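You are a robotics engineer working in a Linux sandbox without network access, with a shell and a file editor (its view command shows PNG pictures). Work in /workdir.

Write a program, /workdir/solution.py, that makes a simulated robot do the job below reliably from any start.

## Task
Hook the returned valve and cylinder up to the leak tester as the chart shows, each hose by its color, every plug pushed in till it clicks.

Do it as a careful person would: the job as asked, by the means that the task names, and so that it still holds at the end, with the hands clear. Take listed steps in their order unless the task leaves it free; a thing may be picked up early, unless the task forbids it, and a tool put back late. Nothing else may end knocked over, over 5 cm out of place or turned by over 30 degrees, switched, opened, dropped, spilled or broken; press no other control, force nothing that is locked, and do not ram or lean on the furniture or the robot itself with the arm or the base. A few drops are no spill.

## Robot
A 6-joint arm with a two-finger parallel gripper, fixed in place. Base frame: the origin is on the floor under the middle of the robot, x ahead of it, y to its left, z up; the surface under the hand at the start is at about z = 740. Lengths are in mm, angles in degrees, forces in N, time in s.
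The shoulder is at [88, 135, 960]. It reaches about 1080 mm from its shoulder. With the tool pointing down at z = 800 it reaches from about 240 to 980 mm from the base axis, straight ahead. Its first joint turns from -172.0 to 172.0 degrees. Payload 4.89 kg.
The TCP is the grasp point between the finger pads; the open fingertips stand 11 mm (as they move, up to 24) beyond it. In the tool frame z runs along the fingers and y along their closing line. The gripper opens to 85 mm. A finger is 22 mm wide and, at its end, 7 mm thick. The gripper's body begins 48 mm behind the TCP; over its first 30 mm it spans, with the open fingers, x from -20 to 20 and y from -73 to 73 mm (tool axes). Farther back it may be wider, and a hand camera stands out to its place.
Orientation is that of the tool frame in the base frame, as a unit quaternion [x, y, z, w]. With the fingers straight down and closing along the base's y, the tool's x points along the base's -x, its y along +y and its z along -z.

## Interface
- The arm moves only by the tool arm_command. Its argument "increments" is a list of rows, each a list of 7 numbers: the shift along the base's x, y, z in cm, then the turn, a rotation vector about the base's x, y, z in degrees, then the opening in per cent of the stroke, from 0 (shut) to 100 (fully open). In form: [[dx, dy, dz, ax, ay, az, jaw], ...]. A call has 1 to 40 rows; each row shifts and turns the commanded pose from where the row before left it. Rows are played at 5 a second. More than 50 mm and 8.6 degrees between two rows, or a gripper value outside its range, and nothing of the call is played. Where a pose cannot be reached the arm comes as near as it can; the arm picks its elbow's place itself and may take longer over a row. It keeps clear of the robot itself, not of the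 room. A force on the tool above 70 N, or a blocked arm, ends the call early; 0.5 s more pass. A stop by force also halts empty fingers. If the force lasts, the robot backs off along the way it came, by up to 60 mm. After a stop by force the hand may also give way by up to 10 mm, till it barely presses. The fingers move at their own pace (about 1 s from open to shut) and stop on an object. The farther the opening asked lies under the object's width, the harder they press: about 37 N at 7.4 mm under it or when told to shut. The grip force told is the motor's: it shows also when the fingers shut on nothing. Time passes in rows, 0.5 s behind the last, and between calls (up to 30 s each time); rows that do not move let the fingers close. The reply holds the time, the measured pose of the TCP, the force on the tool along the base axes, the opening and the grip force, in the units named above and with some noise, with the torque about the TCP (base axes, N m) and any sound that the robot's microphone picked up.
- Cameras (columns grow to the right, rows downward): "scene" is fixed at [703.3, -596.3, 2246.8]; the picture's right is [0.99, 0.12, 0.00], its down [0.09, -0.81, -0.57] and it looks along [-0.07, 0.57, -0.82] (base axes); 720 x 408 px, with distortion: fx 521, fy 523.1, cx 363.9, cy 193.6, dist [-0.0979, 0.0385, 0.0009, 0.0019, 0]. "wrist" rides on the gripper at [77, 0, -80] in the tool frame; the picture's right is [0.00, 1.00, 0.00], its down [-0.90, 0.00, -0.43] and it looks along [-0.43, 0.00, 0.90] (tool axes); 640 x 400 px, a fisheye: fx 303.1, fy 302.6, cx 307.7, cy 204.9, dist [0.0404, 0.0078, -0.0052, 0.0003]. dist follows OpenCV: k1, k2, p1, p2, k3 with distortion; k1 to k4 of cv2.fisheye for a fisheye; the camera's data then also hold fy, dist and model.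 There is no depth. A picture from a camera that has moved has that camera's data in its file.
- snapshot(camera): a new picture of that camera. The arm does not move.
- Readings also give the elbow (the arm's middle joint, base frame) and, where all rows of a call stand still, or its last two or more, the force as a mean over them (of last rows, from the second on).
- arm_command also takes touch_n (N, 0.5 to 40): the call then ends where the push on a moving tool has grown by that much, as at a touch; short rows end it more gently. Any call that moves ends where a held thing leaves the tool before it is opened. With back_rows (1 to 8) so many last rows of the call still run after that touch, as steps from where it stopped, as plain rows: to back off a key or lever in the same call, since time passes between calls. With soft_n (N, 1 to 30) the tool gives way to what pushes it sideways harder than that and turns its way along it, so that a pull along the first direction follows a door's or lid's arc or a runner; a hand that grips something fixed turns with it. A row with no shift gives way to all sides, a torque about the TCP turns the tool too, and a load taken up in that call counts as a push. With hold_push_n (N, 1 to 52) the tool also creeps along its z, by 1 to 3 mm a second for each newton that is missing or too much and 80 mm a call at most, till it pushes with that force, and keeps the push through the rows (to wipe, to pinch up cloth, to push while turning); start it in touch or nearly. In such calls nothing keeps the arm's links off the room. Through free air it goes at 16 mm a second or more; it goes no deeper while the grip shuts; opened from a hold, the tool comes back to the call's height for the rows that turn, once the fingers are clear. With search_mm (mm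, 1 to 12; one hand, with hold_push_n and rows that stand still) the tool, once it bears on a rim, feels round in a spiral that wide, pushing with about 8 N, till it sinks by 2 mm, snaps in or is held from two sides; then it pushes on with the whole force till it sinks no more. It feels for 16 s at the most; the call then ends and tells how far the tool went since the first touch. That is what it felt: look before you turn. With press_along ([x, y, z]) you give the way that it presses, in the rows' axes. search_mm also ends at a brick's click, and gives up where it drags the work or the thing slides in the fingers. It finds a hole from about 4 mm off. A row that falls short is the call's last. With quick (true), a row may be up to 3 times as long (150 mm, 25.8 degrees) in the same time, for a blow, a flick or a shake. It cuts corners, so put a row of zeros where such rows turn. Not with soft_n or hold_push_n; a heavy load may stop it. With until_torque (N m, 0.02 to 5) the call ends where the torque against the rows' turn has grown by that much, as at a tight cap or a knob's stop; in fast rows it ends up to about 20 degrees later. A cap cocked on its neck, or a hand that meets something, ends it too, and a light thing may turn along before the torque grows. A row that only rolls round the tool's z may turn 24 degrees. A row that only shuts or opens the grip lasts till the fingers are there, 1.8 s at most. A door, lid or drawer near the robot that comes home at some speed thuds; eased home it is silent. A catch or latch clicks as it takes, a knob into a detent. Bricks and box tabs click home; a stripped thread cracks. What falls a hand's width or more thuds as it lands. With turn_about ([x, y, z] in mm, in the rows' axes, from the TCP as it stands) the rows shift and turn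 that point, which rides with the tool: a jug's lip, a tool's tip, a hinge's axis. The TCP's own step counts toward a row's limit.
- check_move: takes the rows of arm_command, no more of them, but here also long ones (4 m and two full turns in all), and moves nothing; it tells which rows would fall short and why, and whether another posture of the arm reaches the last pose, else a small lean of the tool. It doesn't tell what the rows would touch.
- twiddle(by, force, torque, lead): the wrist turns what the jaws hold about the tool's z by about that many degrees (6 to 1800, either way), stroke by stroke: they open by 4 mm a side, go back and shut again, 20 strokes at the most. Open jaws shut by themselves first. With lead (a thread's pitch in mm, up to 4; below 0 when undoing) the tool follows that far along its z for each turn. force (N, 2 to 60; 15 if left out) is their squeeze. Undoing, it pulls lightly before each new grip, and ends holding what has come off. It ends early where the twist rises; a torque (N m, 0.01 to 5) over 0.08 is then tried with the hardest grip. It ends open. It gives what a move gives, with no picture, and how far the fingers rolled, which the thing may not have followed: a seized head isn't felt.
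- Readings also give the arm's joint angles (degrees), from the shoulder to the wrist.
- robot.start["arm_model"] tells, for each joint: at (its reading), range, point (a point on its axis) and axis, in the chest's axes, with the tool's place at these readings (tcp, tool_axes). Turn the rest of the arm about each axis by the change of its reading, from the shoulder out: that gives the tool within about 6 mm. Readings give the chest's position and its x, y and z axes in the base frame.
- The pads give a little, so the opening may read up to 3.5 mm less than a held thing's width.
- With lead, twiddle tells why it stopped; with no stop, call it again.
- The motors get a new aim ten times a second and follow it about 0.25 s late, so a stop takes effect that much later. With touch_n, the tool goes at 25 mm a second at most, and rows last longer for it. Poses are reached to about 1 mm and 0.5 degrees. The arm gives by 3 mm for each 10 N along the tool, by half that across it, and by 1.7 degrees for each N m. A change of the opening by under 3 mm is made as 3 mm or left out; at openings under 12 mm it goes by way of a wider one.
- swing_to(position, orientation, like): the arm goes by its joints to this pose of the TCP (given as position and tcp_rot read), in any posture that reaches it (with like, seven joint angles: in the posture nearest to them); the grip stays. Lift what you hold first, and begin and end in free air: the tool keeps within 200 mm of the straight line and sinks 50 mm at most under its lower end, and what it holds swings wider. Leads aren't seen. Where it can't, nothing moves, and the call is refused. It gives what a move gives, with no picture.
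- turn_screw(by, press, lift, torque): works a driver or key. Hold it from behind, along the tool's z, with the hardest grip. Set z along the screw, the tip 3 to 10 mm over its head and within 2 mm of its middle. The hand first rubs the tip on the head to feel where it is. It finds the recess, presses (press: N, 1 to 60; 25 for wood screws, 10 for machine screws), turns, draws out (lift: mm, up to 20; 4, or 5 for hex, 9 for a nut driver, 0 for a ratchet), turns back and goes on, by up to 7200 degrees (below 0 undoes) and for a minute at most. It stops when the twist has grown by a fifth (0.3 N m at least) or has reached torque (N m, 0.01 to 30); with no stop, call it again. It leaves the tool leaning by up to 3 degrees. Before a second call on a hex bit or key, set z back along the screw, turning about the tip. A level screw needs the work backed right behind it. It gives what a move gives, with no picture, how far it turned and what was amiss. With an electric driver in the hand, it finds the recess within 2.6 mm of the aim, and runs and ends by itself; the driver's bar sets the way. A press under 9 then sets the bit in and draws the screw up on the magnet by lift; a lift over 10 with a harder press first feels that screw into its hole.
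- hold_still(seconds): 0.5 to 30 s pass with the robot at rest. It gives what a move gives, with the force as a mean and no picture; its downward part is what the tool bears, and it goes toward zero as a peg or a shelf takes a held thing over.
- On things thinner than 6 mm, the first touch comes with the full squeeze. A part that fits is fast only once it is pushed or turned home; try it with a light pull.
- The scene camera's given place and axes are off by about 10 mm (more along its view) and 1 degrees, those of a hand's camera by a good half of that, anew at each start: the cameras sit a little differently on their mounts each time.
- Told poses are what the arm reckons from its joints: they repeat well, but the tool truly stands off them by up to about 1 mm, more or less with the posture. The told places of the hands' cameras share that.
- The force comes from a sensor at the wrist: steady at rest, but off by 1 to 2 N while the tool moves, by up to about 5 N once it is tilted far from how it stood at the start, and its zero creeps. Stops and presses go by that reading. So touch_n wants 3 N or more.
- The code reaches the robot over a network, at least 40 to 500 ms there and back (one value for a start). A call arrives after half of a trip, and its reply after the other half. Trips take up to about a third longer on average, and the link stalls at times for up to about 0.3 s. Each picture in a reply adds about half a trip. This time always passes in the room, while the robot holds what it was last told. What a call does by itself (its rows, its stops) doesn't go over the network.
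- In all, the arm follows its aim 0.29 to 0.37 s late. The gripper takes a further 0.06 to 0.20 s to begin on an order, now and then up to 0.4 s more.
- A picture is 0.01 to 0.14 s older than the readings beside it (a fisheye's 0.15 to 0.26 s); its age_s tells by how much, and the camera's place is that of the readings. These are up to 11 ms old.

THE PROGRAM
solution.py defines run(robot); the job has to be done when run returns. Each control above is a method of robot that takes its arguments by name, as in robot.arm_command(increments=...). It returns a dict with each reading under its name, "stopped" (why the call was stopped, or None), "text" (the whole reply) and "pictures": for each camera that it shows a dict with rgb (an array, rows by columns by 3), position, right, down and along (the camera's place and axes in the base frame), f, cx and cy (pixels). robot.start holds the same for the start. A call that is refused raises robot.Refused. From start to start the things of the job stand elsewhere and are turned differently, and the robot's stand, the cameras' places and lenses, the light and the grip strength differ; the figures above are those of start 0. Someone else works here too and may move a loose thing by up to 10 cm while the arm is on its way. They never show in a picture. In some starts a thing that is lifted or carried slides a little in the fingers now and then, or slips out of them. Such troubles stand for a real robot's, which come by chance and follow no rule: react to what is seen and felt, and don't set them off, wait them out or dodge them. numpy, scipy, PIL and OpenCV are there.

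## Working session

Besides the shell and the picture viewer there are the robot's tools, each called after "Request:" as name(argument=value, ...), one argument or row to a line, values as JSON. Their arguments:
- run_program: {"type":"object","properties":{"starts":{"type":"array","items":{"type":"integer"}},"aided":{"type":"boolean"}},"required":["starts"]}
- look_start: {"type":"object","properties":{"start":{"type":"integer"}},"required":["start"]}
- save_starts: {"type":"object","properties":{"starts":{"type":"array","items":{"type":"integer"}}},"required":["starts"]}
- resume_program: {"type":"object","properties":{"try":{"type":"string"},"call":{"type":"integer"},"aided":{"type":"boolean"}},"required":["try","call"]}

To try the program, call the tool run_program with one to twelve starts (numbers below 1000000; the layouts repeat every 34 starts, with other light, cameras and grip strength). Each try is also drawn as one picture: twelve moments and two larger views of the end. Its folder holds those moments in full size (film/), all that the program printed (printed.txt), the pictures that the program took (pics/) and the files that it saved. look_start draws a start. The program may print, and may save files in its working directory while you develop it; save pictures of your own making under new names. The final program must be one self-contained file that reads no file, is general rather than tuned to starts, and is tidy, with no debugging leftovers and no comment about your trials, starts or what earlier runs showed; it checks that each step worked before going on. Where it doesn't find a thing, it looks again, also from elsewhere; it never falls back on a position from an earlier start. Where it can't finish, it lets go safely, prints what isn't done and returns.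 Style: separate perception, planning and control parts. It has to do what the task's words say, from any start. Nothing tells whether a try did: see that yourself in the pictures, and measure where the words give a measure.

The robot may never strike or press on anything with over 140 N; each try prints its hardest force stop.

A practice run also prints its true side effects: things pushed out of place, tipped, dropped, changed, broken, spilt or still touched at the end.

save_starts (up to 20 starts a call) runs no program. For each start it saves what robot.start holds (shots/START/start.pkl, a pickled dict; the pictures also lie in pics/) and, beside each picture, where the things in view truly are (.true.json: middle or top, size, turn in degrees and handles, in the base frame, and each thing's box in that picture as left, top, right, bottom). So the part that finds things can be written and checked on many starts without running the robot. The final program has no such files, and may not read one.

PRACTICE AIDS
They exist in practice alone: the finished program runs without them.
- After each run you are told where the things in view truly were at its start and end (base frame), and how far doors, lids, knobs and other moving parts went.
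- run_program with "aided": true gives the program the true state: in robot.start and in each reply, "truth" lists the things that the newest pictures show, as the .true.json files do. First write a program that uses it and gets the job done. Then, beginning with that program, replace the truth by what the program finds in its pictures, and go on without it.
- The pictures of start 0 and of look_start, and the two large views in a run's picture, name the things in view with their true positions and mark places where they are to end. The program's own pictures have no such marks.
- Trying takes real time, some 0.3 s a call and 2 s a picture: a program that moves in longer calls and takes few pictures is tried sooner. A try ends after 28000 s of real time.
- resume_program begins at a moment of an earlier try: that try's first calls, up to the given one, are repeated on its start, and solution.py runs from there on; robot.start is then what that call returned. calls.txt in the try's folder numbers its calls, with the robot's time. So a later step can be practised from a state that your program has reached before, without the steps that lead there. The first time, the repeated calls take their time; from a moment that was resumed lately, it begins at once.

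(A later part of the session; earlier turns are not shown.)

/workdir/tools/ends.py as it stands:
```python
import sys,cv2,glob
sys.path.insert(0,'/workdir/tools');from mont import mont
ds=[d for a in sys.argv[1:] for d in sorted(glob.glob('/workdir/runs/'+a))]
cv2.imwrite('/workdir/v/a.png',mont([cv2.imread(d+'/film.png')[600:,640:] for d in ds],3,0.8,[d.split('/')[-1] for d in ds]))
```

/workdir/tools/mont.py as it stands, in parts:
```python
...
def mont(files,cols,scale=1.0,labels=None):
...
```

Request:
run_program(
  starts=[205,206,208,209,210,211,212,215,217,218,221,222],
)

```text
start 205: the program ran to its end; ended at 992 s after 520 calls; force stops 0; side effects: none; picture: runs/020_start205/film.png
truly, at the start (base frame, mm): blue air hose middle [438.0, 327.0, 744.0]; blue hose plug middle [549.0, 235.0, 748.0], turned 77.0 degrees; blue hose plug middle [574.0, 280.0, 748.0], turned -142.0 degrees; green air hose middle [529.0, 447.0, 744.0]; green hose plug middle [645.0, 363.0, 748.0], turned -151.0 degrees; green hose plug middle [668.0, 410.0, 748.0], turned -159.0 degrees; red air hose middle [874.0, 220.0, 744.0]; red hose plug middle [752.0, 290.0, 748.0], turned -147.0 degrees; red hose plug middle [781.0, 334.0, 748.0], turned 70.0 degrees; yellow air hose middle [649.0, 25.0, 744.0]; yellow hose plug middle [605.0, 162.0, 748.0], turned 153.0 degrees; yellow hose plug middle [657.0, 169.0, 748.0], turned 137.0 degrees
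truly, at the end (base frame, mm): blue air hose middle [568.0, 379.0, 771.0]; blue hose plug middle [752.0, 371.0, 790.0], turned -45.0 degrees; blue hose plug middle [561.0, 561.0, 790.0], turned -59.0 degrees; green air hose middle [566.0, 363.0, 765.0]; green hose plug middle [710.0, 413.0, 790.0], turned -56.0 degrees; green hose plug middle [618.0, 505.0, 790.0], turned -77.0 degrees; red air hose middle [750.0, 182.0, 765.0]; red hose plug middle [794.0, 328.0, 790.0], turned -44.0 degrees; red hose plug middle [908.0, 215.0, 790.0], turned -38.0 degrees; yellow air hose middle [824.0, 115.0, 767.0]; yellow hose plug middle [837.0, 286.0, 789.0], turned -35.0 degrees; yellow hose plug middle [993.0, 130.0, 790.0], turned -25.0 degrees; hook-up chart middle [982.0, 392.0, 873.0], turned -45.0 degrees
All four hoses are connected.

start 206: the program ran to its end; ended at 960 s after 478 calls; force stops 0; side effects: none; picture: runs/020_start206/film.png
truly, at the start (base frame, mm): blue air hose middle [444.0, 322.0, 744.0]; blue hose plug middle [550.0, 224.0, 748.0], turned 73.0 degrees; blue hose plug middle [578.0, 267.0, 748.0], turned -146.0 degrees; green air hose middle [505.0, 461.0, 744.0]; green hose plug middle [596.0, 350.0, 748.0], turned -166.0 degrees; green hose plug middle [630.0, 390.0, 748.0], turned -174.0 degrees; red air hose middle [876.0, 86.0, 744.0]; red hose plug middle [807.0, 213.0, 748.0], turned 167.0 degrees; red hose plug middle [856.0, 229.0, 748.0], turned 37.0 degrees; yellow air hose middle [723.0, 44.0, 744.0]; yellow hose plug middle [638.0, 160.0, 748.0], turned 172.0 degrees; yellow hose plug middle [685.0, 183.0, 748.0], turned 155.0 degrees
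truly, at the end (base frame, mm): blue air hose middle [533.0, 413.0, 771.0]; blue hose plug middle [717.0, 406.0, 790.0], turned -44.0 degrees; blue hose plug middle [526.0, 596.0, 790.0], turned 165.0 degrees; green air hose middle [531.0, 398.0, 765.0]; green hose plug middle [674.0, 448.0, 790.0], turned -49.0 degrees; green hose plug middle [583.0, 540.0, 790.0], turned -70.0 degrees; red air hose middle [720.0, 211.0, 766.0]; red hose plug middle [759.0, 363.0, 790.0], turned -46.0 degrees; red hose plug middle [873.0, 250.0, 790.0], turned 135.0 degrees; yellow air hose middle [789.0, 150.0, 768.0]; yellow hose plug middle [802.0, 321.0, 790.0], turned -42.0 degrees; yellow hose plug middle [957.0, 165.0, 790.0], turned 114.0 degrees
All four hoses are connected.

start 208: the program ran to its end; ended at 969 s after 504 calls; force stops 0; side effects: none; picture: runs/020_start208/film.png
truly, at the start (base frame, mm): blue air hose middle [398.0, 452.0, 744.0]; blue hose plug middle [496.0, 347.0, 748.0], turned 69.0 degrees; blue hose plug middle [527.0, 388.0, 748.0], turned -150.0 degrees; green air hose middle [474.0, 697.0, 744.0]; green hose plug middle [525.0, 574.0, 748.0], turned 98.0 degrees; green hose plug middle [574.0, 589.0, 748.0], turned 176.0 degrees; red air hose middle [725.0, 249.0, 745.0]; red hose plug middle [674.0, 381.0, 748.0], turned 12.0 degrees; red hose plug middle [723.0, 395.0, 748.0], turned 10.0 degrees; yellow air hose middle [677.0, 182.0, 745.0]; yellow hose plug middle [571.0, 277.0, 748.0], turned 46.0 degrees; yellow hose plug middle [594.0, 298.0, 749.0], turned 34.0 degrees
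truly, at the end (base frame, mm): blue air hose middle [498.0, 520.0, 771.0]; blue hose plug middle [682.0, 512.0, 790.0], turned -48.0 degrees; blue hose plug middle [491.0, 703.0, 790.0], turned -66.0 degrees; green air hose middle [514.0, 491.0, 765.0]; green hose plug middle [639.0, 554.0, 790.0], turned -49.0 degrees; green hose plug middle [547.0, 646.0, 790.0], turned -55.0 degrees; red air hose middle [738.0, 297.0, 764.0]; red hose plug middle [724.0, 469.0, 790.0], turned -43.0 degrees; red hose plug middle [837.0, 356.0, 790.0], turned -41.0 degrees; yellow air hose middle [758.0, 261.0, 767.0]; yellow hose plug middle [766.0, 426.0, 790.0], turned 133.0 degrees; yellow hose plug middle [922.0, 272.0, 790.0], turned 137.0 degrees
All four hoses are connected.

start 209: the program ran to its end; ended at 1007 s after 493 calls; force stops 0; side effects: none; picture: runs/020_start209/film.png
truly, at the start (base frame, mm): blue air hose middle [469.0, 424.0, 744.0]; blue hose plug middle [497.0, 283.0, 748.0], turned 37.0 degrees; blue hose plug middle [545.0, 302.0, 748.0], turned 178.0 degrees; green air hose middle [511.0, 526.0, 744.0]; green hose plug middle [569.0, 395.0, 748.0], turned 179.0 degrees; green hose plug middle [612.0, 424.0, 748.0], turned 171.0 degrees; red air hose middle [812.0, 139.0, 744.0]; red hose plug middle [724.0, 255.0, 748.0], turned -168.0 degrees; red hose plug middle [778.0, 278.0, 748.0], turned 44.0 degrees; yellow air hose middle [755.0, 104.0, 747.0]; yellow hose plug middle [616.0, 135.0, 748.0], turned 69.0 degrees; yellow hose plug middle [630.0, 173.0, 748.0], turned 71.0 degrees
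truly, at the end (base frame, mm): blue air hose middle [568.0, 379.0, 772.0]; blue hose plug middle [752.0, 371.0, 790.0], turned -47.0 degrees; blue hose plug middle [561.0, 562.0, 790.0], turned -86.0 degrees; green air hose middle [566.0, 362.0, 765.0]; green hose plug middle [709.0, 413.0, 790.0], turned -47.0 degrees; green hose plug middle [618.0, 505.0, 790.0], turned -121.0 degrees; red air hose middle [755.0, 175.0, 766.0]; red hose plug middle [794.0, 327.0, 790.0], turned -50.0 degrees; red hose plug middle [908.0, 215.0, 790.0], turned -31.0 degrees; yellow air hose middle [823.0, 115.0, 768.0]; yellow hose plug middle [837.0, 286.0, 790.0], turned -40.0 degrees; yellow hose plug middle [992.0, 130.0, 790.0], turned -50.0 degrees; hook-up chart middle [934.0, 443.0, 873.0], turned -47.0 degrees
All four hoses are connected.

start 210: the program ran to its end; ended at 1001 s after 523 calls; force stops 0; side effects: none; picture: runs/020_start210/film.png
truly, at the start (base frame, mm): blue air hose middle [484.0, 487.0, 744.0]; blue hose plug middle [568.0, 370.0, 748.0], turned 62.0 degrees; blue hose plug middle [604.0, 408.0, 748.0], turned -157.0 degrees; green air hose middle [546.0, 653.0, 744.0]; green hose plug middle [562.0, 515.0, 748.0], turned 121.0 degrees; green hose plug middle [614.0, 523.0, 748.0], turned 148.0 degrees; red air hose middle [916.0, 303.0, 744.0]; red hose plug middle [790.0, 356.0, 748.0], turned -125.0 degrees; red hose plug middle [810.0, 404.0, 749.0], turned -161.0 degrees; yellow air hose middle [798.0, 281.0, 744.0]; yellow hose plug middle [659.0, 315.0, 748.0], turned -155.0 degrees; yellow hose plug middle [680.0, 363.0, 748.0], turned -165.0 degrees
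truly, at the end (base frame, mm): blue air hose middle [532.0, 555.0, 771.0]; blue hose plug middle [716.0, 547.0, 790.0], turned -42.0 degrees; blue hose plug middle [525.0, 738.0, 790.0], turned -117.0 degrees; green air hose middle [541.0, 531.0, 765.0]; green hose plug middle [674.0, 590.0, 790.0], turned -52.0 degrees; green hose plug middle [582.0, 681.0, 790.0], turned -59.0 degrees; red air hose middle [710.0, 363.0, 766.0]; red hose plug middle [759.0, 505.0, 790.0], turned -44.0 degrees; red hose plug middle [872.0, 391.0, 790.0], turned -26.0 degrees; yellow air hose middle [788.0, 292.0, 767.0]; yellow hose plug middle [801.0, 462.0, 790.0], turned -45.0 degrees; yellow hose plug middle [957.0, 307.0, 790.0], turned -18.0 degrees
All four hoses are connected.

start 211: the program ran to its end; ended at 1251 s after 550 calls; force stops 0; side effects: none; picture: runs/020_start211/film.png
truly, at the start (base frame, mm): blue air hose middle [410.0, 593.0, 746.0]; blue hose plug middle [427.0, 458.0, 750.0], turned -97.0 degrees; blue hose plug middle [473.0, 466.0, 749.0], turned -46.0 degrees; green air hose middle [521.0, 639.0, 744.0]; green hose plug middle [599.0, 522.0, 748.0], turned 123.0 degrees; green hose plug middle [637.0, 552.0, 748.0], turned -164.0 degrees; red air hose middle [834.0, 316.0, 745.0]; red hose plug middle [699.0, 364.0, 748.0], turned 76.0 degrees; red hose plug middle [723.0, 410.0, 748.0], turned 67.0 degrees; yellow air hose middle [788.0, 209.0, 744.0]; yellow hose plug middle [653.0, 257.0, 748.0], turned -154.0 degrees; yellow hose plug middle [679.0, 302.0, 748.0], turned -171.0 degrees
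truly, at the end (base frame, mm): blue air hose middle [550.0, 500.0, 778.0]; blue hose plug middle [716.0, 477.0, 790.0], turned -35.0 degrees; blue hose plug middle [526.0, 667.0, 790.0], turned 119.0 degrees; green air hose middle [530.0, 469.0, 766.0]; green hose plug middle [674.0, 519.0, 790.0], turned -52.0 degrees; green hose plug middle [582.0, 611.0, 790.0], turned -126.0 degrees; red air hose middle [717.0, 285.0, 765.0]; red hose plug middle [759.0, 434.0, 790.0], turned -25.0 degrees; red hose plug middle [872.0, 321.0, 790.0], turned 126.0 degrees; yellow air hose middle [788.0, 221.0, 767.0]; yellow hose plug middle [802.0, 392.0, 790.0], turned -45.0 degrees; yellow hose plug middle [957.0, 237.0, 790.0], turned 22.0 degrees
All four hoses are connected.

start 212: the program ran to its end; ended at 950 s after 503 calls; force stops 0; side effects: none; picture: runs/020_start212/film.png
truly, at the start (base frame, mm): blue air hose middle [333.0, 489.0, 744.0]; blue hose plug middle [427.0, 380.0, 748.0], turned 67.0 degrees; blue hose plug middle [459.0, 420.0, 748.0], turned -152.0 degrees; green air hose middle [496.0, 609.0, 744.0]; green hose plug middle [543.0, 474.0, 748.0], turned 174.0 degrees; green hose plug middle [588.0, 500.0, 748.0], turned 166.0 degrees; red air hose middle [811.0, 353.0, 744.0]; red hose plug middle [689.0, 406.0, 748.0], turned -124.0 degrees; red hose plug middle [704.0, 456.0, 748.0], turned 85.0 degrees; yellow air hose middle [635.0, 228.0, 744.0]; yellow hose plug middle [539.0, 334.0, 748.0], turned 178.0 degrees; yellow hose plug middle [583.0, 361.0, 748.0], turned 161.0 degrees
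truly, at the end (base frame, mm): blue air hose middle [462.0, 555.0, 772.0]; blue hose plug middle [646.0, 547.0, 790.0], turned -45.0 degrees; blue hose plug middle [455.0, 738.0, 790.0], turned -54.0 degrees; green air hose middle [461.0, 539.0, 765.0]; green hose plug middle [604.0, 590.0, 790.0], turned -47.0 degrees; green hose plug middle [511.0, 681.0, 790.0], turned -45.0 degrees; red air hose middle [637.0, 368.0, 765.0]; red hose plug middle [688.0, 504.0, 790.0], turned 53.0 degrees; red hose plug middle [802.0, 392.0, 790.0], turned 130.0 degrees; yellow air hose middle [717.0, 292.0, 767.0]; yellow hose plug middle [731.0, 462.0, 790.0], turned -46.0 degrees; yellow hose plug middle [886.0, 306.0, 790.0], turned 140.0 degrees
All four hoses are connected.

start 215: the program ran to its end; ended at 1046 s after 506 calls; force stops 0; side effects: none; picture: runs/020_start215/film.png
truly, at the start (base frame, mm): blue air hose middle [432.0, 522.0, 744.0]; blue hose plug middle [521.0, 410.0, 748.0], turned 65.0 degrees; blue hose plug middle [556.0, 449.0, 748.0], turned -154.0 degrees; green air hose middle [557.0, 539.0, 744.0]; green hose plug middle [676.0, 459.0, 748.0], turned -149.0 degrees; green hose plug middle [697.0, 507.0, 748.0], turned -157.0 degrees; red air hose middle [962.0, 286.0, 744.0]; red hose plug middle [829.0, 332.0, 748.0], turned -140.0 degrees; red hose plug middle [849.0, 380.0, 748.0], turned 80.0 degrees; yellow air hose middle [733.0, 284.0, 744.0]; yellow hose plug middle [622.0, 376.0, 748.0], turned -174.0 degrees; yellow hose plug middle [662.0, 409.0, 748.0], turned 169.0 degrees
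truly, at the end (base frame, mm): blue air hose middle [532.0, 555.0, 771.0]; blue hose plug middle [717.0, 548.0, 790.0], turned -59.0 degrees; blue hose plug middle [525.0, 738.0, 790.0], turned -3.0 degrees; green air hose middle [530.0, 540.0, 765.0]; green hose plug middle [674.0, 590.0, 790.0], turned -52.0 degrees; green hose plug middle [582.0, 682.0, 790.0], turned -60.0 degrees; red air hose middle [714.0, 360.0, 765.0]; red hose plug middle [759.0, 505.0, 790.0], turned -41.0 degrees; red hose plug middle [871.0, 391.0, 790.0], turned 92.0 degrees; yellow air hose middle [788.0, 293.0, 767.0]; yellow hose plug middle [802.0, 463.0, 790.0], turned -38.0 degrees; yellow hose plug middle [957.0, 307.0, 790.0], turned 74.0 degrees
All four hoses are connected.

start 217: the program ran to its end; ended at 1039 s after 531 calls; force stops 0; side effects: none; picture: runs/020_start217/film.png
truly, at the start (base frame, mm): blue air hose middle [486.0, 448.0, 744.0]; blue hose plug middle [493.0, 305.0, 748.0], turned 29.0 degrees; blue hose plug middle [544.0, 316.0, 748.0], turned 170.0 degrees; green air hose middle [607.0, 488.0, 747.0]; green hose plug middle [667.0, 375.0, 749.0], turned 28.0 degrees; green hose plug middle [717.0, 391.0, 750.0], turned 69.0 degrees; red air hose middle [926.0, 107.0, 744.0]; red hose plug middle [827.0, 212.0, 748.0], turned -178.0 degrees; red hose plug middle [870.0, 240.0, 748.0], turned 51.0 degrees; yellow air hose middle [737.0, 176.0, 744.0]; yellow hose plug middle [656.0, 294.0, 748.0], turned 170.0 degrees; yellow hose plug middle [704.0, 315.0, 748.0], turned 153.0 degrees
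truly, at the end (base frame, mm): blue air hose middle [533.0, 413.0, 775.0]; blue hose plug middle [717.0, 406.0, 790.0], turned -40.0 degrees; blue hose plug middle [526.0, 596.0, 790.0], turned -43.0 degrees; green air hose middle [558.0, 380.0, 770.0]; green hose plug middle [675.0, 448.0, 790.0], turned 139.0 degrees; green hose plug middle [583.0, 540.0, 790.0], turned 138.0 degrees; red air hose middle [720.0, 211.0, 765.0]; red hose plug middle [759.0, 363.0, 790.0], turned -42.0 degrees; red hose plug middle [873.0, 250.0, 790.0], turned -19.0 degrees; yellow air hose middle [788.0, 150.0, 768.0]; yellow hose plug middle [802.0, 321.0, 790.0], turned -40.0 degrees; yellow hose plug middle [957.0, 165.0, 790.0], turned 133.0 degrees; hook-up chart middle [910.0, 465.0, 873.0], turned -46.0 degrees
All four hoses are connected.

start 218: the program ran to its end; ended at 932 s after 506 calls; force stops 0; side effects: none; picture: runs/020_start218/film.png
truly, at the start (base frame, mm): blue air hose middle [503.0, 509.0, 744.0]; blue hose plug middle [555.0, 375.0, 748.0], turned 48.0 degrees; blue hose plug middle [599.0, 402.0, 748.0], turned -171.0 degrees; green air hose middle [490.0, 648.0, 744.0]; green hose plug middle [578.0, 535.0, 748.0], turned -168.0 degrees; green hose plug middle [613.0, 574.0, 748.0], turned -175.0 degrees; red air hose middle [736.0, 214.0, 744.0]; red hose plug middle [687.0, 350.0, 748.0], turned 160.0 degrees; red hose plug middle [738.0, 358.0, 748.0], turned 27.0 degrees; yellow air hose middle [661.0, 114.0, 744.0]; yellow hose plug middle [601.0, 244.0, 748.0], turned 159.0 degrees; yellow hose plug middle [651.0, 257.0, 748.0], turned 143.0 degrees
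truly, at the end (base frame, mm): blue air hose middle [498.0, 520.0, 772.0]; blue hose plug middle [682.0, 512.0, 790.0], turned -48.0 degrees; blue hose plug middle [491.0, 703.0, 790.0], turned 128.0 degrees; green air hose middle [496.0, 504.0, 765.0]; green hose plug middle [639.0, 554.0, 790.0], turned -51.0 degrees; green hose plug middle [547.0, 646.0, 790.0], turned -64.0 degrees; red air hose middle [685.0, 317.0, 765.0]; red hose plug middle [724.0, 469.0, 790.0], turned -38.0 degrees; red hose plug middle [837.0, 356.0, 790.0], turned -23.0 degrees; yellow air hose middle [752.0, 257.0, 767.0]; yellow hose plug middle [766.0, 427.0, 790.0], turned -39.0 degrees; yellow hose plug middle [922.0, 272.0, 790.0], turned -27.0 degrees
All four hoses are connected.

start 221: the program ran to its end; ended at 1073 s after 505 calls; force stops 0; side effects: none; picture: runs/020_start221/film.png
truly, at the start (base frame, mm): blue air hose middle [539.0, 406.0, 744.0]; blue hose plug middle [625.0, 291.0, 748.0], turned 65.0 degrees; blue hose plug middle [660.0, 329.0, 748.0], turned -158.0 degrees; green air hose middle [591.0, 536.0, 744.0]; green hose plug middle [618.0, 397.0, 748.0], turned 161.0 degrees; green hose plug middle [668.0, 414.0, 748.0], turned 142.0 degrees; red air hose middle [917.0, 237.0, 744.0]; red hose plug middle [792.0, 281.0, 748.0], turned -120.0 degrees; red hose plug middle [803.0, 332.0, 748.0], turned 90.0 degrees; yellow air hose middle [780.0, 46.0, 744.0]; yellow hose plug middle [681.0, 149.0, 748.0], turned 179.0 degrees; yellow hose plug middle [724.0, 178.0, 748.0], turned 163.0 degrees
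truly, at the end (base frame, mm): blue air hose middle [568.0, 449.0, 772.0]; blue hose plug middle [752.0, 441.0, 790.0], turned -36.0 degrees; blue hose plug middle [561.0, 632.0, 790.0], turned -129.0 degrees; green air hose middle [569.0, 431.0, 765.0]; green hose plug middle [710.0, 484.0, 790.0], turned -49.0 degrees; green hose plug middle [617.0, 575.0, 790.0], turned 140.0 degrees; red air hose middle [743.0, 263.0, 765.0]; red hose plug middle [795.0, 399.0, 790.0], turned -46.0 degrees; red hose plug middle [908.0, 286.0, 790.0], turned -30.0 degrees; yellow air hose middle [823.0, 187.0, 767.0]; yellow hose plug middle [837.0, 357.0, 790.0], turned -41.0 degrees; yellow hose plug middle [993.0, 201.0, 790.0], turned 110.0 degrees
All four hoses are connected.

start 222: the program ran to its end; ended at 907 s after 479 calls; force stops 0; side effects: none; picture: runs/020_start222/film.png
truly, at the start (base frame, mm): blue air hose middle [519.0, 508.0, 744.0]; blue hose plug middle [544.0, 366.0, 748.0], turned 39.0 degrees; blue hose plug middle [593.0, 384.0, 748.0], turned 177.0 degrees; green air hose middle [518.0, 628.0, 745.0]; green hose plug middle [565.0, 502.0, 748.0], turned 22.0 degrees; green hose plug middle [615.0, 518.0, 749.0], turned 45.0 degrees; red air hose middle [728.0, 313.0, 744.0]; red hose plug middle [653.0, 436.0, 748.0], turned 146.0 degrees; red hose plug middle [702.0, 454.0, 748.0], turned 45.0 degrees; yellow air hose middle [735.0, 186.0, 745.0]; yellow hose plug middle [617.0, 252.0, 750.0], turned 4.0 degrees; yellow hose plug middle [654.0, 302.0, 749.0], turned -88.0 degrees
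truly, at the end (base frame, mm): blue air hose middle [497.0, 520.0, 773.0]; blue hose plug middle [681.0, 512.0, 790.0], turned -49.0 degrees; blue hose plug middle [491.0, 703.0, 790.0], turned -51.0 degrees; green air hose middle [511.0, 492.0, 766.0]; green hose plug middle [639.0, 554.0, 790.0], turned -77.0 degrees; green hose plug middle [547.0, 646.0, 790.0], turned 148.0 degrees; red air hose middle [685.0, 317.0, 766.0]; red hose plug middle [724.0, 470.0, 790.0], turned -41.0 degrees; red hose plug middle [837.0, 356.0, 790.0], turned 133.0 degrees; yellow air hose middle [766.0, 269.0, 777.0]; yellow hose plug middle [766.0, 427.0, 790.0], turned -49.0 degrees; yellow hose plug middle [922.0, 272.0, 790.0], turned -54.0 degrees; hook-up chart middle [873.0, 591.0, 873.0], turned -49.0 degrees
All four hoses are connected.
```

```bash
cd /workdir; cp solution.py /tmp/final_020.py; rm -rf /tmp/src_020; cp -r src /tmp/src_020; ls runs/020_start205; sed -n '150,156p' runs/020_start205/calls.txt | cut -c1-250; for d in runs/020_*; do echo -n "$(basename $d) $(grep -c snap\\b $d/calls.txt); "; done; python3 tools/ends.py '020_*'
```

```text
calls.txt
film
film.png
pics
printed.txt
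solution.py
150 292.3 s snapshot
151 295.8 s arm_command
152 295.9 s snapshot
153 298.8 s arm_command
154 298.8 s snapshot
155 303.8 s arm_command
156 303.8 s snapshot
020_start205 0; 020_start206 0; 020_start208 0; 020_start209 0; 020_start210 0; 020_start211 0; 020_start212 0; 020_start215 0; 020_start217 0; 020_start218 0; 020_start221 0; 020_start222 0; 
```

View /workdir/v/a.png

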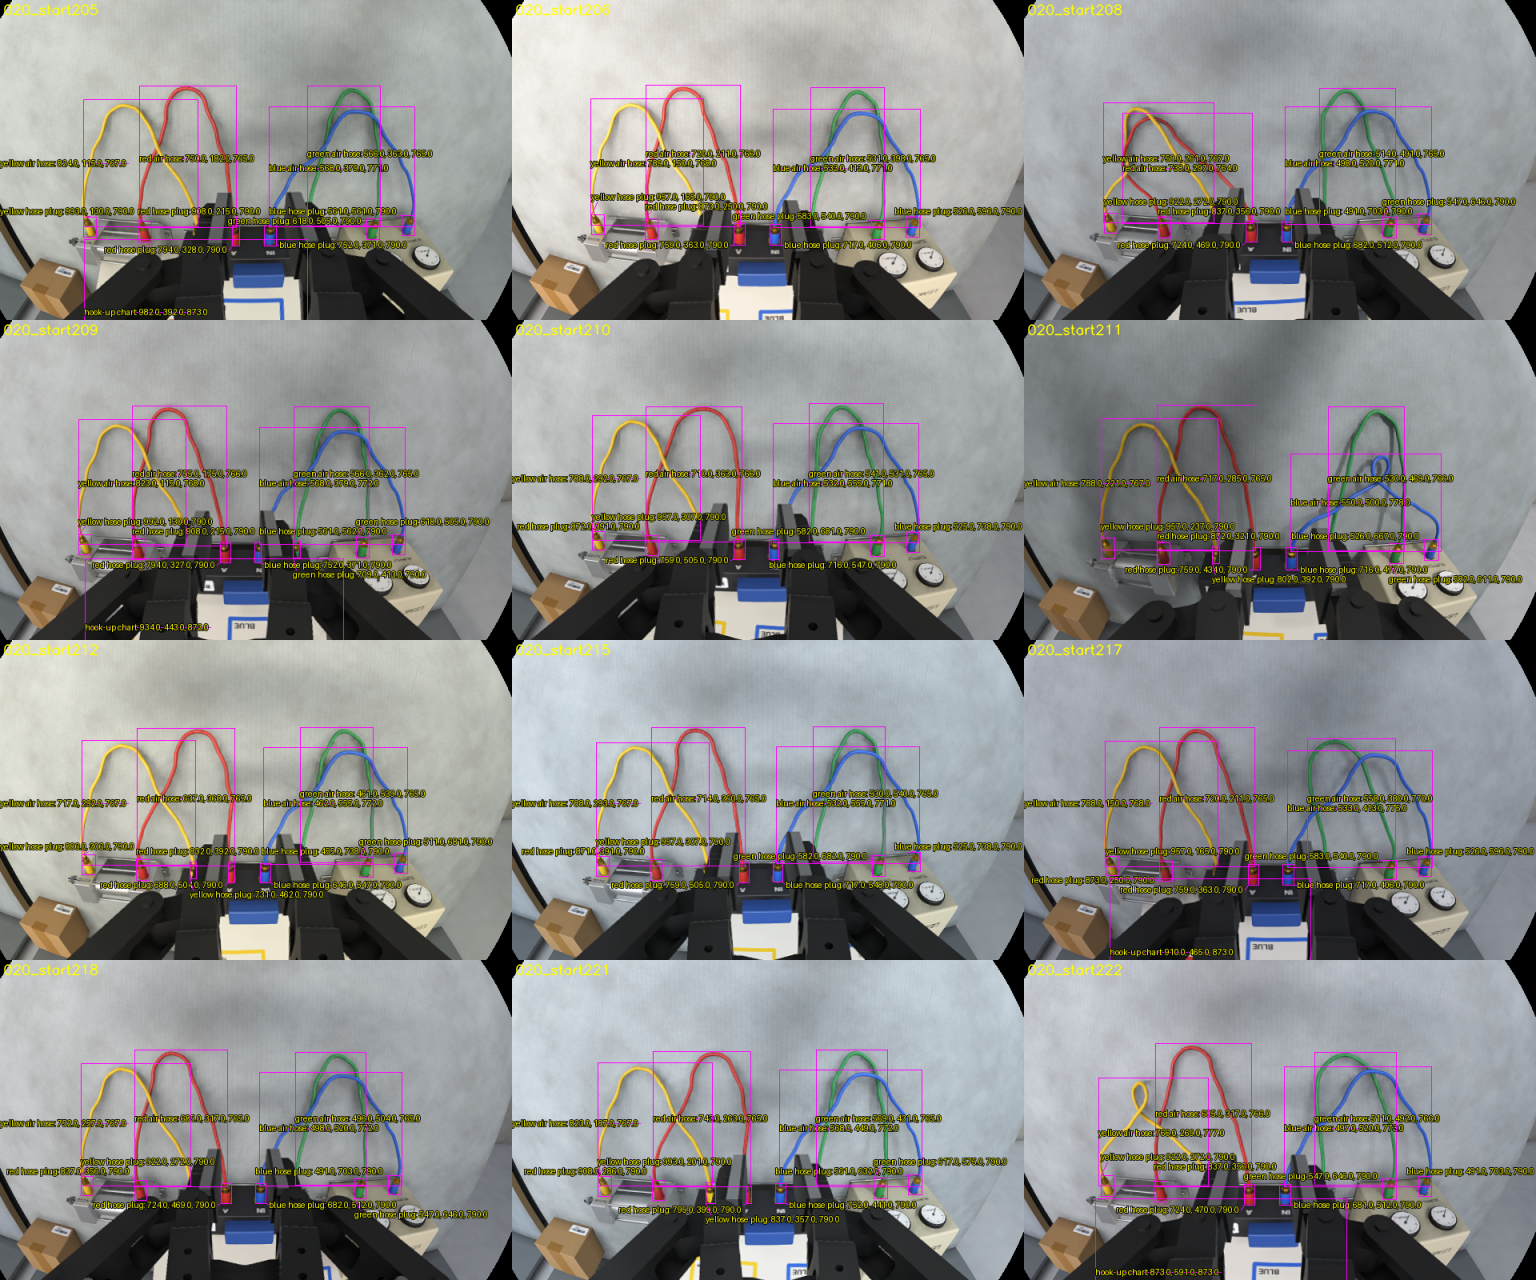

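```bash
cd /workdir; ls runs/020_start205/pics | head -8; python3 - <<'EOF'
import glob,cv2,sys
sys.path.insert(0,'/workdir/tools');from mont import mont
d='/workdir/runs/020_start205/pics/'
fs=sorted(glob.glob(d+'*wrist.png'))[:12]
cv2.imwrite('/workdir/v/a.png',mont([cv2.imread(f) for f in fs],4,0.6,[f.split('/')[-1] for f in fs]))
EOF
```

```text
000_scene.json
000_scene.png
000_wrist.json
000_wrist.png
002_wrist.json
002_wrist.png
005_wrist.json
005_wrist.png
```

View /workdir/v/a.png

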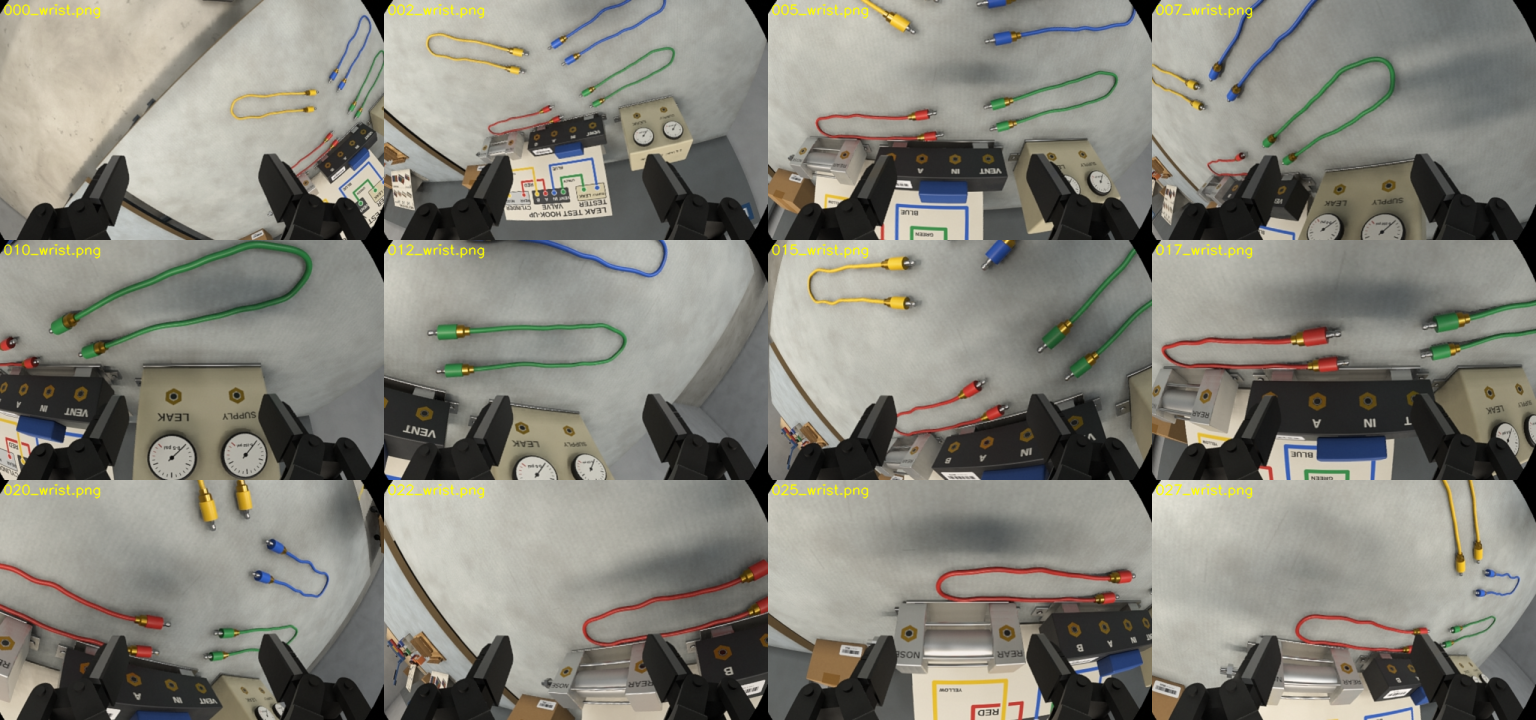

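Request:
run_program(
  starts=[223,225,226,228,229,230,232,233,235,236,216,231],
)

```text
start 223: the program ran to its end; ended at 1157 s after 489 calls; force stops 0; side effects: none; picture: runs/021_start223/film.png
truly, at the start (base frame, mm): blue air hose middle [607.0, 23.0, 744.0]; blue hose plug middle [521.0, -97.0, 748.0], turned 2.0 degrees; blue hose plug middle [576.0, -114.0, 748.0], turned -18.0 degrees; green air hose middle [671.0, 65.0, 746.0]; green hose plug middle [675.0, -76.0, 749.0], turned -6.0 degrees; green hose plug middle [703.0, -73.0, 748.0], turned 5.0 degrees; red air hose middle [580.0, -371.0, 751.0]; red hose plug middle [648.0, -244.0, 749.0], turned 110.0 degrees; red hose plug middle [688.0, -277.0, 748.0], turned 121.0 degrees; yellow air hose middle [589.0, -511.0, 744.0]; yellow hose plug middle [515.0, -388.0, 748.0], turned -179.0 degrees; yellow hose plug middle [564.0, -370.0, 748.0], turned 145.0 degrees
truly, at the end (base frame, mm): blue air hose middle [619.0, -34.0, 772.0]; blue hose plug middle [743.0, -170.0, 790.0], turned -91.0 degrees; blue hose plug middle [744.0, 100.0, 790.0], turned -96.0 degrees; green air hose middle [607.0, -44.0, 765.0]; green hose plug middle [743.0, -110.0, 790.0], turned -99.0 degrees; green hose plug middle [744.0, 20.0, 790.0], turned -111.0 degrees; red air hose middle [607.0, -313.0, 768.0]; red hose plug middle [744.0, -230.0, 790.0], turned -87.0 degrees; red hose plug middle [743.0, -390.0, 790.0], turned -87.0 degrees; yellow air hose middle [709.0, -394.0, 787.0]; yellow hose plug middle [744.0, -510.0, 790.0], turned 90.0 degrees; yellow hose plug middle [744.0, -290.0, 790.0], turned 89.0 degrees
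All four hoses are connected.

start 225: the program ran to its end; ended at 1069 s after 493 calls; force stops 0; side effects: none; picture: runs/021_start225/film.png
truly, at the start (base frame, mm): blue air hose middle [454.0, 61.0, 744.0]; blue hose plug middle [512.0, -70.0, 748.0], turned 50.0 degrees; blue hose plug middle [555.0, -41.0, 748.0], turned -169.0 degrees; green air hose middle [720.0, 140.0, 744.0]; green hose plug middle [664.0, 20.0, 748.0], turned 34.0 degrees; green hose plug middle [709.0, -7.0, 748.0], turned 126.0 degrees; red air hose middle [569.0, -351.0, 747.0]; red hose plug middle [632.0, -216.0, 749.0], turned -54.0 degrees; red hose plug middle [697.0, -278.0, 749.0], turned -74.0 degrees; yellow air hose middle [583.0, -280.0, 745.0]; yellow hose plug middle [506.0, -159.0, 749.0], turned -133.0 degrees; yellow hose plug middle [554.0, -140.0, 748.0], turned -164.0 degrees
truly, at the end (base frame, mm): blue air hose middle [620.0, 65.0, 771.0]; blue hose plug middle [744.0, -70.0, 790.0], turned -81.0 degrees; blue hose plug middle [744.0, 200.0, 790.0], turned -98.0 degrees; green air hose middle [610.0, 33.0, 765.0]; green hose plug middle [743.0, -10.0, 790.0], turned -128.0 degrees; green hose plug middle [744.0, 120.0, 790.0], turned -103.0 degrees; red air hose middle [660.0, -266.0, 786.0]; red hose plug middle [744.0, -131.0, 790.0], turned -88.0 degrees; red hose plug middle [744.0, -290.0, 790.0], turned 23.0 degrees; yellow air hose middle [624.0, -297.0, 776.0]; yellow hose plug middle [744.0, -190.0, 790.0], turned 120.0 degrees; yellow hose plug middle [744.0, -410.0, 790.0], turned -118.0 degrees
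All four hoses are connected.

start 226: the program ran to its end; ended at 921 s after 476 calls; force stops 0; side effects: none; picture: runs/021_start226/film.png
truly, at the start (base frame, mm): blue air hose middle [401.0, 455.0, 744.0]; blue hose plug middle [470.0, 329.0, 748.0], turned 55.0 degrees; blue hose plug middle [510.0, 362.0, 748.0], turned -164.0 degrees; green air hose middle [486.0, 566.0, 744.0]; green hose plug middle [523.0, 427.0, 748.0], turned 169.0 degrees; green hose plug middle [570.0, 449.0, 748.0], turned 162.0 degrees; red air hose middle [750.0, 277.0, 744.0]; red hose plug middle [620.0, 339.0, 748.0], turned -156.0 degrees; red hose plug middle [650.0, 381.0, 748.0], turned 72.0 degrees; yellow air hose middle [711.0, 197.0, 744.0]; yellow hose plug middle [576.0, 245.0, 748.0], turned -155.0 degrees; yellow hose plug middle [602.0, 290.0, 748.0], turned -171.0 degrees
truly, at the end (base frame, mm): blue air hose middle [498.0, 449.0, 771.0]; blue hose plug middle [682.0, 441.0, 790.0], turned -42.0 degrees; blue hose plug middle [491.0, 632.0, 790.0], turned -65.0 degrees; green air hose middle [496.0, 433.0, 765.0]; green hose plug middle [639.0, 484.0, 790.0], turned -42.0 degrees; green hose plug middle [547.0, 575.0, 790.0], turned 140.0 degrees; red air hose middle [685.0, 246.0, 766.0]; red hose plug middle [724.0, 399.0, 790.0], turned -43.0 degrees; red hose plug middle [837.0, 286.0, 790.0], turned 135.0 degrees; yellow air hose middle [753.0, 186.0, 768.0]; yellow hose plug middle [767.0, 356.0, 790.0], turned -43.0 degrees; yellow hose plug middle [922.0, 201.0, 790.0], turned -46.0 degrees
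All four hoses are connected.

start 228: the program ran to its end; ended at 1121 s after 518 calls; force stops 0; side effects: none; picture: runs/021_start228/film.png
truly, at the start (base frame, mm): blue air hose middle [-52.0, 557.0, 744.0]; blue hose plug middle [84.0, 510.0, 748.0], turned 97.0 degrees; blue hose plug middle [92.0, 561.0, 748.0], turned -122.0 degrees; green air hose middle [-12.0, 677.0, 744.0]; green hose plug middle [131.0, 664.0, 748.0], turned -121.0 degrees; green hose plug middle [127.0, 716.0, 748.0], turned -128.0 degrees; red air hose middle [573.0, 704.0, 744.0]; red hose plug middle [432.0, 674.0, 748.0], turned -120.0 degrees; red hose plug middle [431.0, 726.0, 748.0], turned 110.0 degrees; yellow air hose middle [516.0, 467.0, 744.0]; yellow hose plug middle [380.0, 512.0, 748.0], turned -153.0 degrees; yellow hose plug middle [405.0, 558.0, 748.0], turned -170.0 degrees
truly, at the end (base frame, mm): blue air hose middle [84.0, 619.0, 772.0]; blue hose plug middle [220.0, 743.0, 790.0], turned 1.0 degrees; blue hose plug middle [-50.0, 744.0, 790.0], turned -86.0 degrees; green air hose middle [94.0, 606.0, 765.0]; green hose plug middle [160.0, 743.0, 790.0], turned -3.0 degrees; green hose plug middle [30.0, 744.0, 790.0], turned -60.0 degrees; red air hose middle [361.0, 608.0, 765.0]; red hose plug middle [280.0, 743.0, 790.0], turned 10.0 degrees; red hose plug middle [440.0, 744.0, 790.0], turned 48.0 degrees; yellow air hose middle [452.0, 613.0, 767.0]; yellow hose plug middle [340.0, 743.0, 790.0], turned 6.0 degrees; yellow hose plug middle [560.0, 744.0, 790.0], turned 14.0 degrees
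All four hoses are connected.

start 229: the program ran to its end; ended at 1029 s after 535 calls; force stops 0; side effects: none; picture: runs/021_start229/film.png
truly, at the start (base frame, mm): blue air hose middle [450.0, 439.0, 746.0]; blue hose plug middle [527.0, 318.0, 748.0], turned -140.0 degrees; blue hose plug middle [567.0, 355.0, 748.0], turned -134.0 degrees; green air hose middle [485.0, 504.0, 744.0]; green hose plug middle [611.0, 444.0, 748.0], turned -114.0 degrees; green hose plug middle [629.0, 489.0, 748.0], turned 167.0 degrees; red air hose middle [828.0, 248.0, 744.0]; red hose plug middle [704.0, 294.0, 749.0], turned -125.0 degrees; red hose plug middle [717.0, 345.0, 749.0], turned -138.0 degrees; yellow air hose middle [735.0, 164.0, 744.0]; yellow hose plug middle [593.0, 182.0, 748.0], turned -150.0 degrees; yellow hose plug middle [609.0, 232.0, 748.0], turned -162.0 degrees
truly, at the end (base frame, mm): blue air hose middle [468.0, 494.0, 776.0]; blue hose plug middle [455.0, 667.0, 790.0], turned -52.0 degrees; blue hose plug middle [646.0, 477.0, 790.0], turned -48.0 degrees; green air hose middle [469.0, 461.0, 766.0]; green hose plug middle [604.0, 519.0, 790.0], turned -50.0 degrees; green hose plug middle [512.0, 611.0, 790.0], turned -99.0 degrees; red air hose middle [637.0, 296.0, 765.0]; red hose plug middle [689.0, 434.0, 790.0], turned -45.0 degrees; red hose plug middle [802.0, 321.0, 790.0], turned -39.0 degrees; yellow air hose middle [717.0, 222.0, 767.0]; yellow hose plug middle [731.0, 391.0, 790.0], turned -41.0 degrees; yellow hose plug middle [886.0, 236.0, 790.0], turned -35.0 degrees
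Setback with the blue hose: there is no room for the fingers at the plug.
All four hoses are connected.

start 230: the program ran to its end; ended at 1040 s after 498 calls; force stops 0; side effects: none; picture: runs/021_start230/film.png
truly, at the start (base frame, mm): blue air hose middle [406.0, 459.0, 744.0]; blue hose plug middle [495.0, 346.0, 748.0], turned 65.0 degrees; blue hose plug middle [530.0, 385.0, 748.0], turned -154.0 degrees; green air hose middle [549.0, 603.0, 744.0]; green hose plug middle [584.0, 477.0, 748.0], turned 69.0 degrees; green hose plug middle [635.0, 484.0, 748.0], turned 164.0 degrees; red air hose middle [722.0, 245.0, 744.0]; red hose plug middle [604.0, 327.0, 748.0], turned 102.0 degrees; red hose plug middle [640.0, 364.0, 748.0], turned 60.0 degrees; yellow air hose middle [852.0, 149.0, 744.0]; yellow hose plug middle [707.0, 190.0, 748.0], turned -139.0 degrees; yellow hose plug middle [777.0, 280.0, 748.0], turned 67.0 degrees
truly, at the end (base frame, mm): blue air hose middle [533.0, 484.0, 771.0]; blue hose plug middle [717.0, 477.0, 790.0], turned -45.0 degrees; blue hose plug middle [526.0, 667.0, 790.0], turned -89.0 degrees; green air hose middle [551.0, 454.0, 766.0]; green hose plug middle [674.0, 519.0, 790.0], turned -51.0 degrees; green hose plug middle [582.0, 611.0, 790.0], turned 142.0 degrees; red air hose middle [720.0, 282.0, 766.0]; red hose plug middle [759.0, 434.0, 790.0], turned -49.0 degrees; red hose plug middle [872.0, 321.0, 790.0], turned 16.0 degrees; yellow air hose middle [788.0, 222.0, 768.0]; yellow hose plug middle [802.0, 392.0, 790.0], turned -49.0 degrees; yellow hose plug middle [957.0, 237.0, 790.0], turned -25.0 degrees
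All four hoses are connected.

start 232: the program ran to its end; ended at 1057 s after 471 calls; force stops 0; side effects: none; picture: runs/021_start232/film.png
truly, at the start (base frame, mm): blue air hose middle [602.0, 360.0, 744.0]; blue hose plug middle [683.0, 242.0, 748.0], turned 61.0 degrees; blue hose plug middle [720.0, 278.0, 748.0], turned -158.0 degrees; green air hose middle [655.0, 458.0, 744.0]; green hose plug middle [723.0, 331.0, 748.0], turned -177.0 degrees; green hose plug middle [763.0, 363.0, 748.0], turned 175.0 degrees; red air hose middle [898.0, 151.0, 744.0]; red hose plug middle [774.0, 226.0, 748.0], turned -161.0 degrees; red hose plug middle [809.0, 265.0, 748.0], turned 66.0 degrees; yellow air hose middle [884.0, 27.0, 744.0]; yellow hose plug middle [776.0, 122.0, 748.0], turned -177.0 degrees; yellow hose plug middle [817.0, 154.0, 748.0], turned 167.0 degrees
truly, at the end (base frame, mm): blue air hose middle [604.0, 414.0, 772.0]; blue hose plug middle [787.0, 406.0, 790.0], turned -39.0 degrees; blue hose plug middle [597.0, 597.0, 790.0], turned -62.0 degrees; green air hose middle [601.0, 398.0, 765.0]; green hose plug middle [744.0, 448.0, 790.0], turned -52.0 degrees; green hose plug middle [653.0, 540.0, 790.0], turned 141.0 degrees; red air hose middle [790.0, 211.0, 765.0]; red hose plug middle [830.0, 364.0, 790.0], turned -42.0 degrees; red hose plug middle [943.0, 250.0, 790.0], turned 0.0 degrees; yellow air hose middle [859.0, 150.0, 767.0]; yellow hose plug middle [873.0, 321.0, 790.0], turned -37.0 degrees; yellow hose plug middle [1028.0, 166.0, 790.0], turned -7.0 degrees
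All four hoses are connected.

start 233: the program ran to its end; ended at 1000 s after 518 calls; force stops 0; side effects: none; picture: runs/021_start233/film.png
truly, at the start (base frame, mm): blue air hose middle [423.0, 399.0, 744.0]; blue hose plug middle [549.0, 329.0, 748.0], turned 87.0 degrees; blue hose plug middle [566.0, 379.0, 748.0], turned -132.0 degrees; green air hose middle [582.0, 524.0, 745.0]; green hose plug middle [639.0, 410.0, 748.0], turned 45.0 degrees; green hose plug middle [690.0, 423.0, 748.0], turned 14.0 degrees; red air hose middle [825.0, 211.0, 744.0]; red hose plug middle [723.0, 313.0, 748.0], turned -177.0 degrees; red hose plug middle [766.0, 342.0, 748.0], turned 53.0 degrees; yellow air hose middle [540.0, 146.0, 744.0]; yellow hose plug middle [467.0, 270.0, 748.0], turned 166.0 degrees; yellow hose plug middle [516.0, 287.0, 748.0], turned 149.0 degrees
truly, at the end (base frame, mm): blue air hose middle [462.0, 485.0, 771.0]; blue hose plug middle [646.0, 477.0, 790.0], turned -45.0 degrees; blue hose plug middle [455.0, 667.0, 790.0], turned 160.0 degrees; green air hose middle [486.0, 452.0, 766.0]; green hose plug middle [604.0, 519.0, 790.0], turned -88.0 degrees; green hose plug middle [512.0, 611.0, 789.0], turned 151.0 degrees; red air hose middle [650.0, 281.0, 765.0]; red hose plug middle [689.0, 434.0, 790.0], turned -39.0 degrees; red hose plug middle [802.0, 321.0, 790.0], turned 1.0 degrees; yellow air hose middle [717.0, 222.0, 767.0]; yellow hose plug middle [731.0, 392.0, 790.0], turned -45.0 degrees; yellow hose plug middle [887.0, 236.0, 790.0], turned 79.0 degrees
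All four hoses are connected.

start 235: the program ran to its end; ended at 1127 s after 505 calls; force stops 0; side effects: none; picture: runs/021_start235/film.png
truly, at the start (base frame, mm): blue air hose middle [594.0, 24.0, 744.0]; blue hose plug middle [515.0, -97.0, 748.0], turned -7.0 degrees; blue hose plug middle [563.0, -117.0, 748.0], turned 134.0 degrees; green air hose middle [722.0, -42.0, 744.0]; green hose plug middle [667.0, -160.0, 748.0], turned 22.0 degrees; green hose plug middle [710.0, -189.0, 748.0], turned 126.0 degrees; red air hose middle [699.0, -457.0, 744.0]; red hose plug middle [645.0, -323.0, 748.0], turned 162.0 degrees; red hose plug middle [696.0, -313.0, 748.0], turned 29.0 degrees; yellow air hose middle [596.0, -447.0, 744.0]; yellow hose plug middle [497.0, -343.0, 748.0], turned 178.0 degrees; yellow hose plug middle [540.0, -315.0, 748.0], turned 162.0 degrees
truly, at the end (base frame, mm): blue air hose middle [620.0, -35.0, 771.0]; blue hose plug middle [744.0, -170.0, 790.0], turned -89.0 degrees; blue hose plug middle [744.0, 100.0, 790.0], turned 165.0 degrees; green air hose middle [611.0, -70.0, 766.0]; green hose plug middle [744.0, -110.0, 790.0], turned -152.0 degrees; green hose plug middle [744.0, 20.0, 790.0], turned 95.0 degrees; red air hose middle [608.0, -310.0, 765.0]; red hose plug middle [744.0, -230.0, 790.0], turned -82.0 degrees; red hose plug middle [744.0, -390.0, 790.0], turned 89.0 degrees; yellow air hose middle [614.0, -401.0, 767.0]; yellow hose plug middle [744.0, -290.0, 790.0], turned -87.0 degrees; yellow hose plug middle [744.0, -510.0, 790.0], turned -65.0 degrees
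All four hoses are connected.

start 236: the program ran to its end; ended at 934 s after 477 calls; force stops 0; side effects: none; picture: runs/021_start236/film.png
truly, at the start (base frame, mm): blue air hose middle [425.0, 522.0, 745.0]; blue hose plug middle [460.0, 381.0, 748.0], turned 62.0 degrees; blue hose plug middle [501.0, 403.0, 749.0], turned -46.0 degrees; green air hose middle [540.0, 380.0, 744.0]; green hose plug middle [618.0, 259.0, 748.0], turned 179.0 degrees; green hose plug middle [656.0, 295.0, 748.0], turned -171.0 degrees; red air hose middle [870.0, 134.0, 744.0]; red hose plug middle [748.0, 211.0, 748.0], turned -164.0 degrees; red hose plug middle [783.0, 249.0, 748.0], turned 66.0 degrees; yellow air hose middle [782.0, 53.0, 744.0]; yellow hose plug middle [658.0, 125.0, 748.0], turned -165.0 degrees; yellow hose plug middle [692.0, 165.0, 748.0], turned 179.0 degrees
truly, at the end (base frame, mm): blue air hose middle [532.0, 414.0, 772.0]; blue hose plug middle [716.0, 405.0, 790.0], turned -37.0 degrees; blue hose plug middle [526.0, 597.0, 790.0], turned -62.0 degrees; green air hose middle [531.0, 398.0, 765.0]; green hose plug middle [674.0, 448.0, 790.0], turned -46.0 degrees; green hose plug middle [583.0, 540.0, 790.0], turned 179.0 degrees; red air hose middle [720.0, 211.0, 765.0]; red hose plug middle [759.0, 363.0, 790.0], turned -40.0 degrees; red hose plug middle [873.0, 250.0, 790.0], turned -8.0 degrees; yellow air hose middle [788.0, 150.0, 767.0]; yellow hose plug middle [802.0, 321.0, 790.0], turned -44.0 degrees; yellow hose plug middle [957.0, 165.0, 790.0], turned 1.0 degrees; hook-up chart middle [912.0, 467.0, 873.0], turned -49.0 degrees
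All four hoses are connected.

start 216: the program ran to its end; ended at 1223 s after 571 calls; force stops 0; side effects: none; picture: runs/021_start216/film.png
truly, at the start (base frame, mm): blue air hose middle [466.0, 532.0, 744.0]; blue hose plug middle [551.0, 417.0, 748.0], turned 65.0 degrees; blue hose plug middle [587.0, 455.0, 748.0], turned 179.0 degrees; green air hose middle [467.0, 652.0, 745.0]; green hose plug middle [486.0, 511.0, 748.0], turned -174.0 degrees; green hose plug middle [536.0, 524.0, 748.0], turned 168.0 degrees; red air hose middle [888.0, 290.0, 744.0]; red hose plug middle [761.0, 342.0, 748.0], turned -135.0 degrees; red hose plug middle [780.0, 391.0, 748.0], turned 81.0 degrees; yellow air hose middle [738.0, 260.0, 744.0]; yellow hose plug middle [594.0, 260.0, 748.0], turned -142.0 degrees; yellow hose plug middle [604.0, 311.0, 748.0], turned -151.0 degrees
truly, at the end (base frame, mm): blue air hose middle [471.0, 563.0, 778.0]; blue hose plug middle [646.0, 547.0, 790.0], turned 132.0 degrees; blue hose plug middle [455.0, 737.0, 790.0], turned 118.0 degrees; green air hose middle [473.0, 528.0, 768.0]; green hose plug middle [604.0, 590.0, 790.0], turned -45.0 degrees; green hose plug middle [512.0, 682.0, 790.0], turned -61.0 degrees; red air hose middle [641.0, 364.0, 765.0]; red hose plug middle [689.0, 505.0, 790.0], turned -39.0 degrees; red hose plug middle [802.0, 392.0, 790.0], turned -40.0 degrees; yellow air hose middle [717.0, 293.0, 767.0]; yellow hose plug middle [731.0, 462.0, 790.0], turned -42.0 degrees; yellow hose plug middle [887.0, 307.0, 790.0], turned -28.0 degrees
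All four hoses are connected.

start 231: the program ran to its end; ended at 1238 s after 527 calls; force stops 0; side effects: none; picture: runs/021_start231/film.png
truly, at the start (base frame, mm): blue air hose middle [389.0, 356.0, 744.0]; blue hose plug middle [502.0, 267.0, 748.0], turned 78.0 degrees; blue hose plug middle [527.0, 313.0, 748.0], turned -141.0 degrees; green air hose middle [477.0, 517.0, 744.0]; green hose plug middle [485.0, 374.0, 748.0], turned 158.0 degrees; green hose plug middle [536.0, 386.0, 748.0], turned 150.0 degrees; red air hose middle [796.0, 210.0, 745.0]; red hose plug middle [708.0, 323.0, 749.0], turned -90.0 degrees; red hose plug middle [759.0, 350.0, 748.0], turned 45.0 degrees; yellow air hose middle [735.0, 207.0, 745.0]; yellow hose plug middle [602.0, 258.0, 748.0], turned -125.0 degrees; yellow hose plug middle [627.0, 303.0, 748.0], turned -123.0 degrees
truly, at the end (base frame, mm): blue air hose middle [462.0, 484.0, 771.0]; blue hose plug middle [646.0, 477.0, 790.0], turned -54.0 degrees; blue hose plug middle [455.0, 667.0, 790.0], turned -147.0 degrees; green air hose middle [460.0, 469.0, 765.0]; green hose plug middle [604.0, 519.0, 790.0], turned -49.0 degrees; green hose plug middle [512.0, 611.0, 790.0], turned -52.0 degrees; red air hose middle [662.0, 270.0, 768.0]; red hose plug middle [688.0, 433.0, 790.0], turned -34.0 degrees; red hose plug middle [801.0, 321.0, 790.0], turned 126.0 degrees; yellow air hose middle [717.0, 221.0, 767.0]; yellow hose plug middle [731.0, 392.0, 790.0], turned -42.0 degrees; yellow hose plug middle [886.0, 236.0, 790.0], turned 62.0 degrees
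Setback with the yellow hose: the hand was held up on its way.
All four hoses are connected.
```

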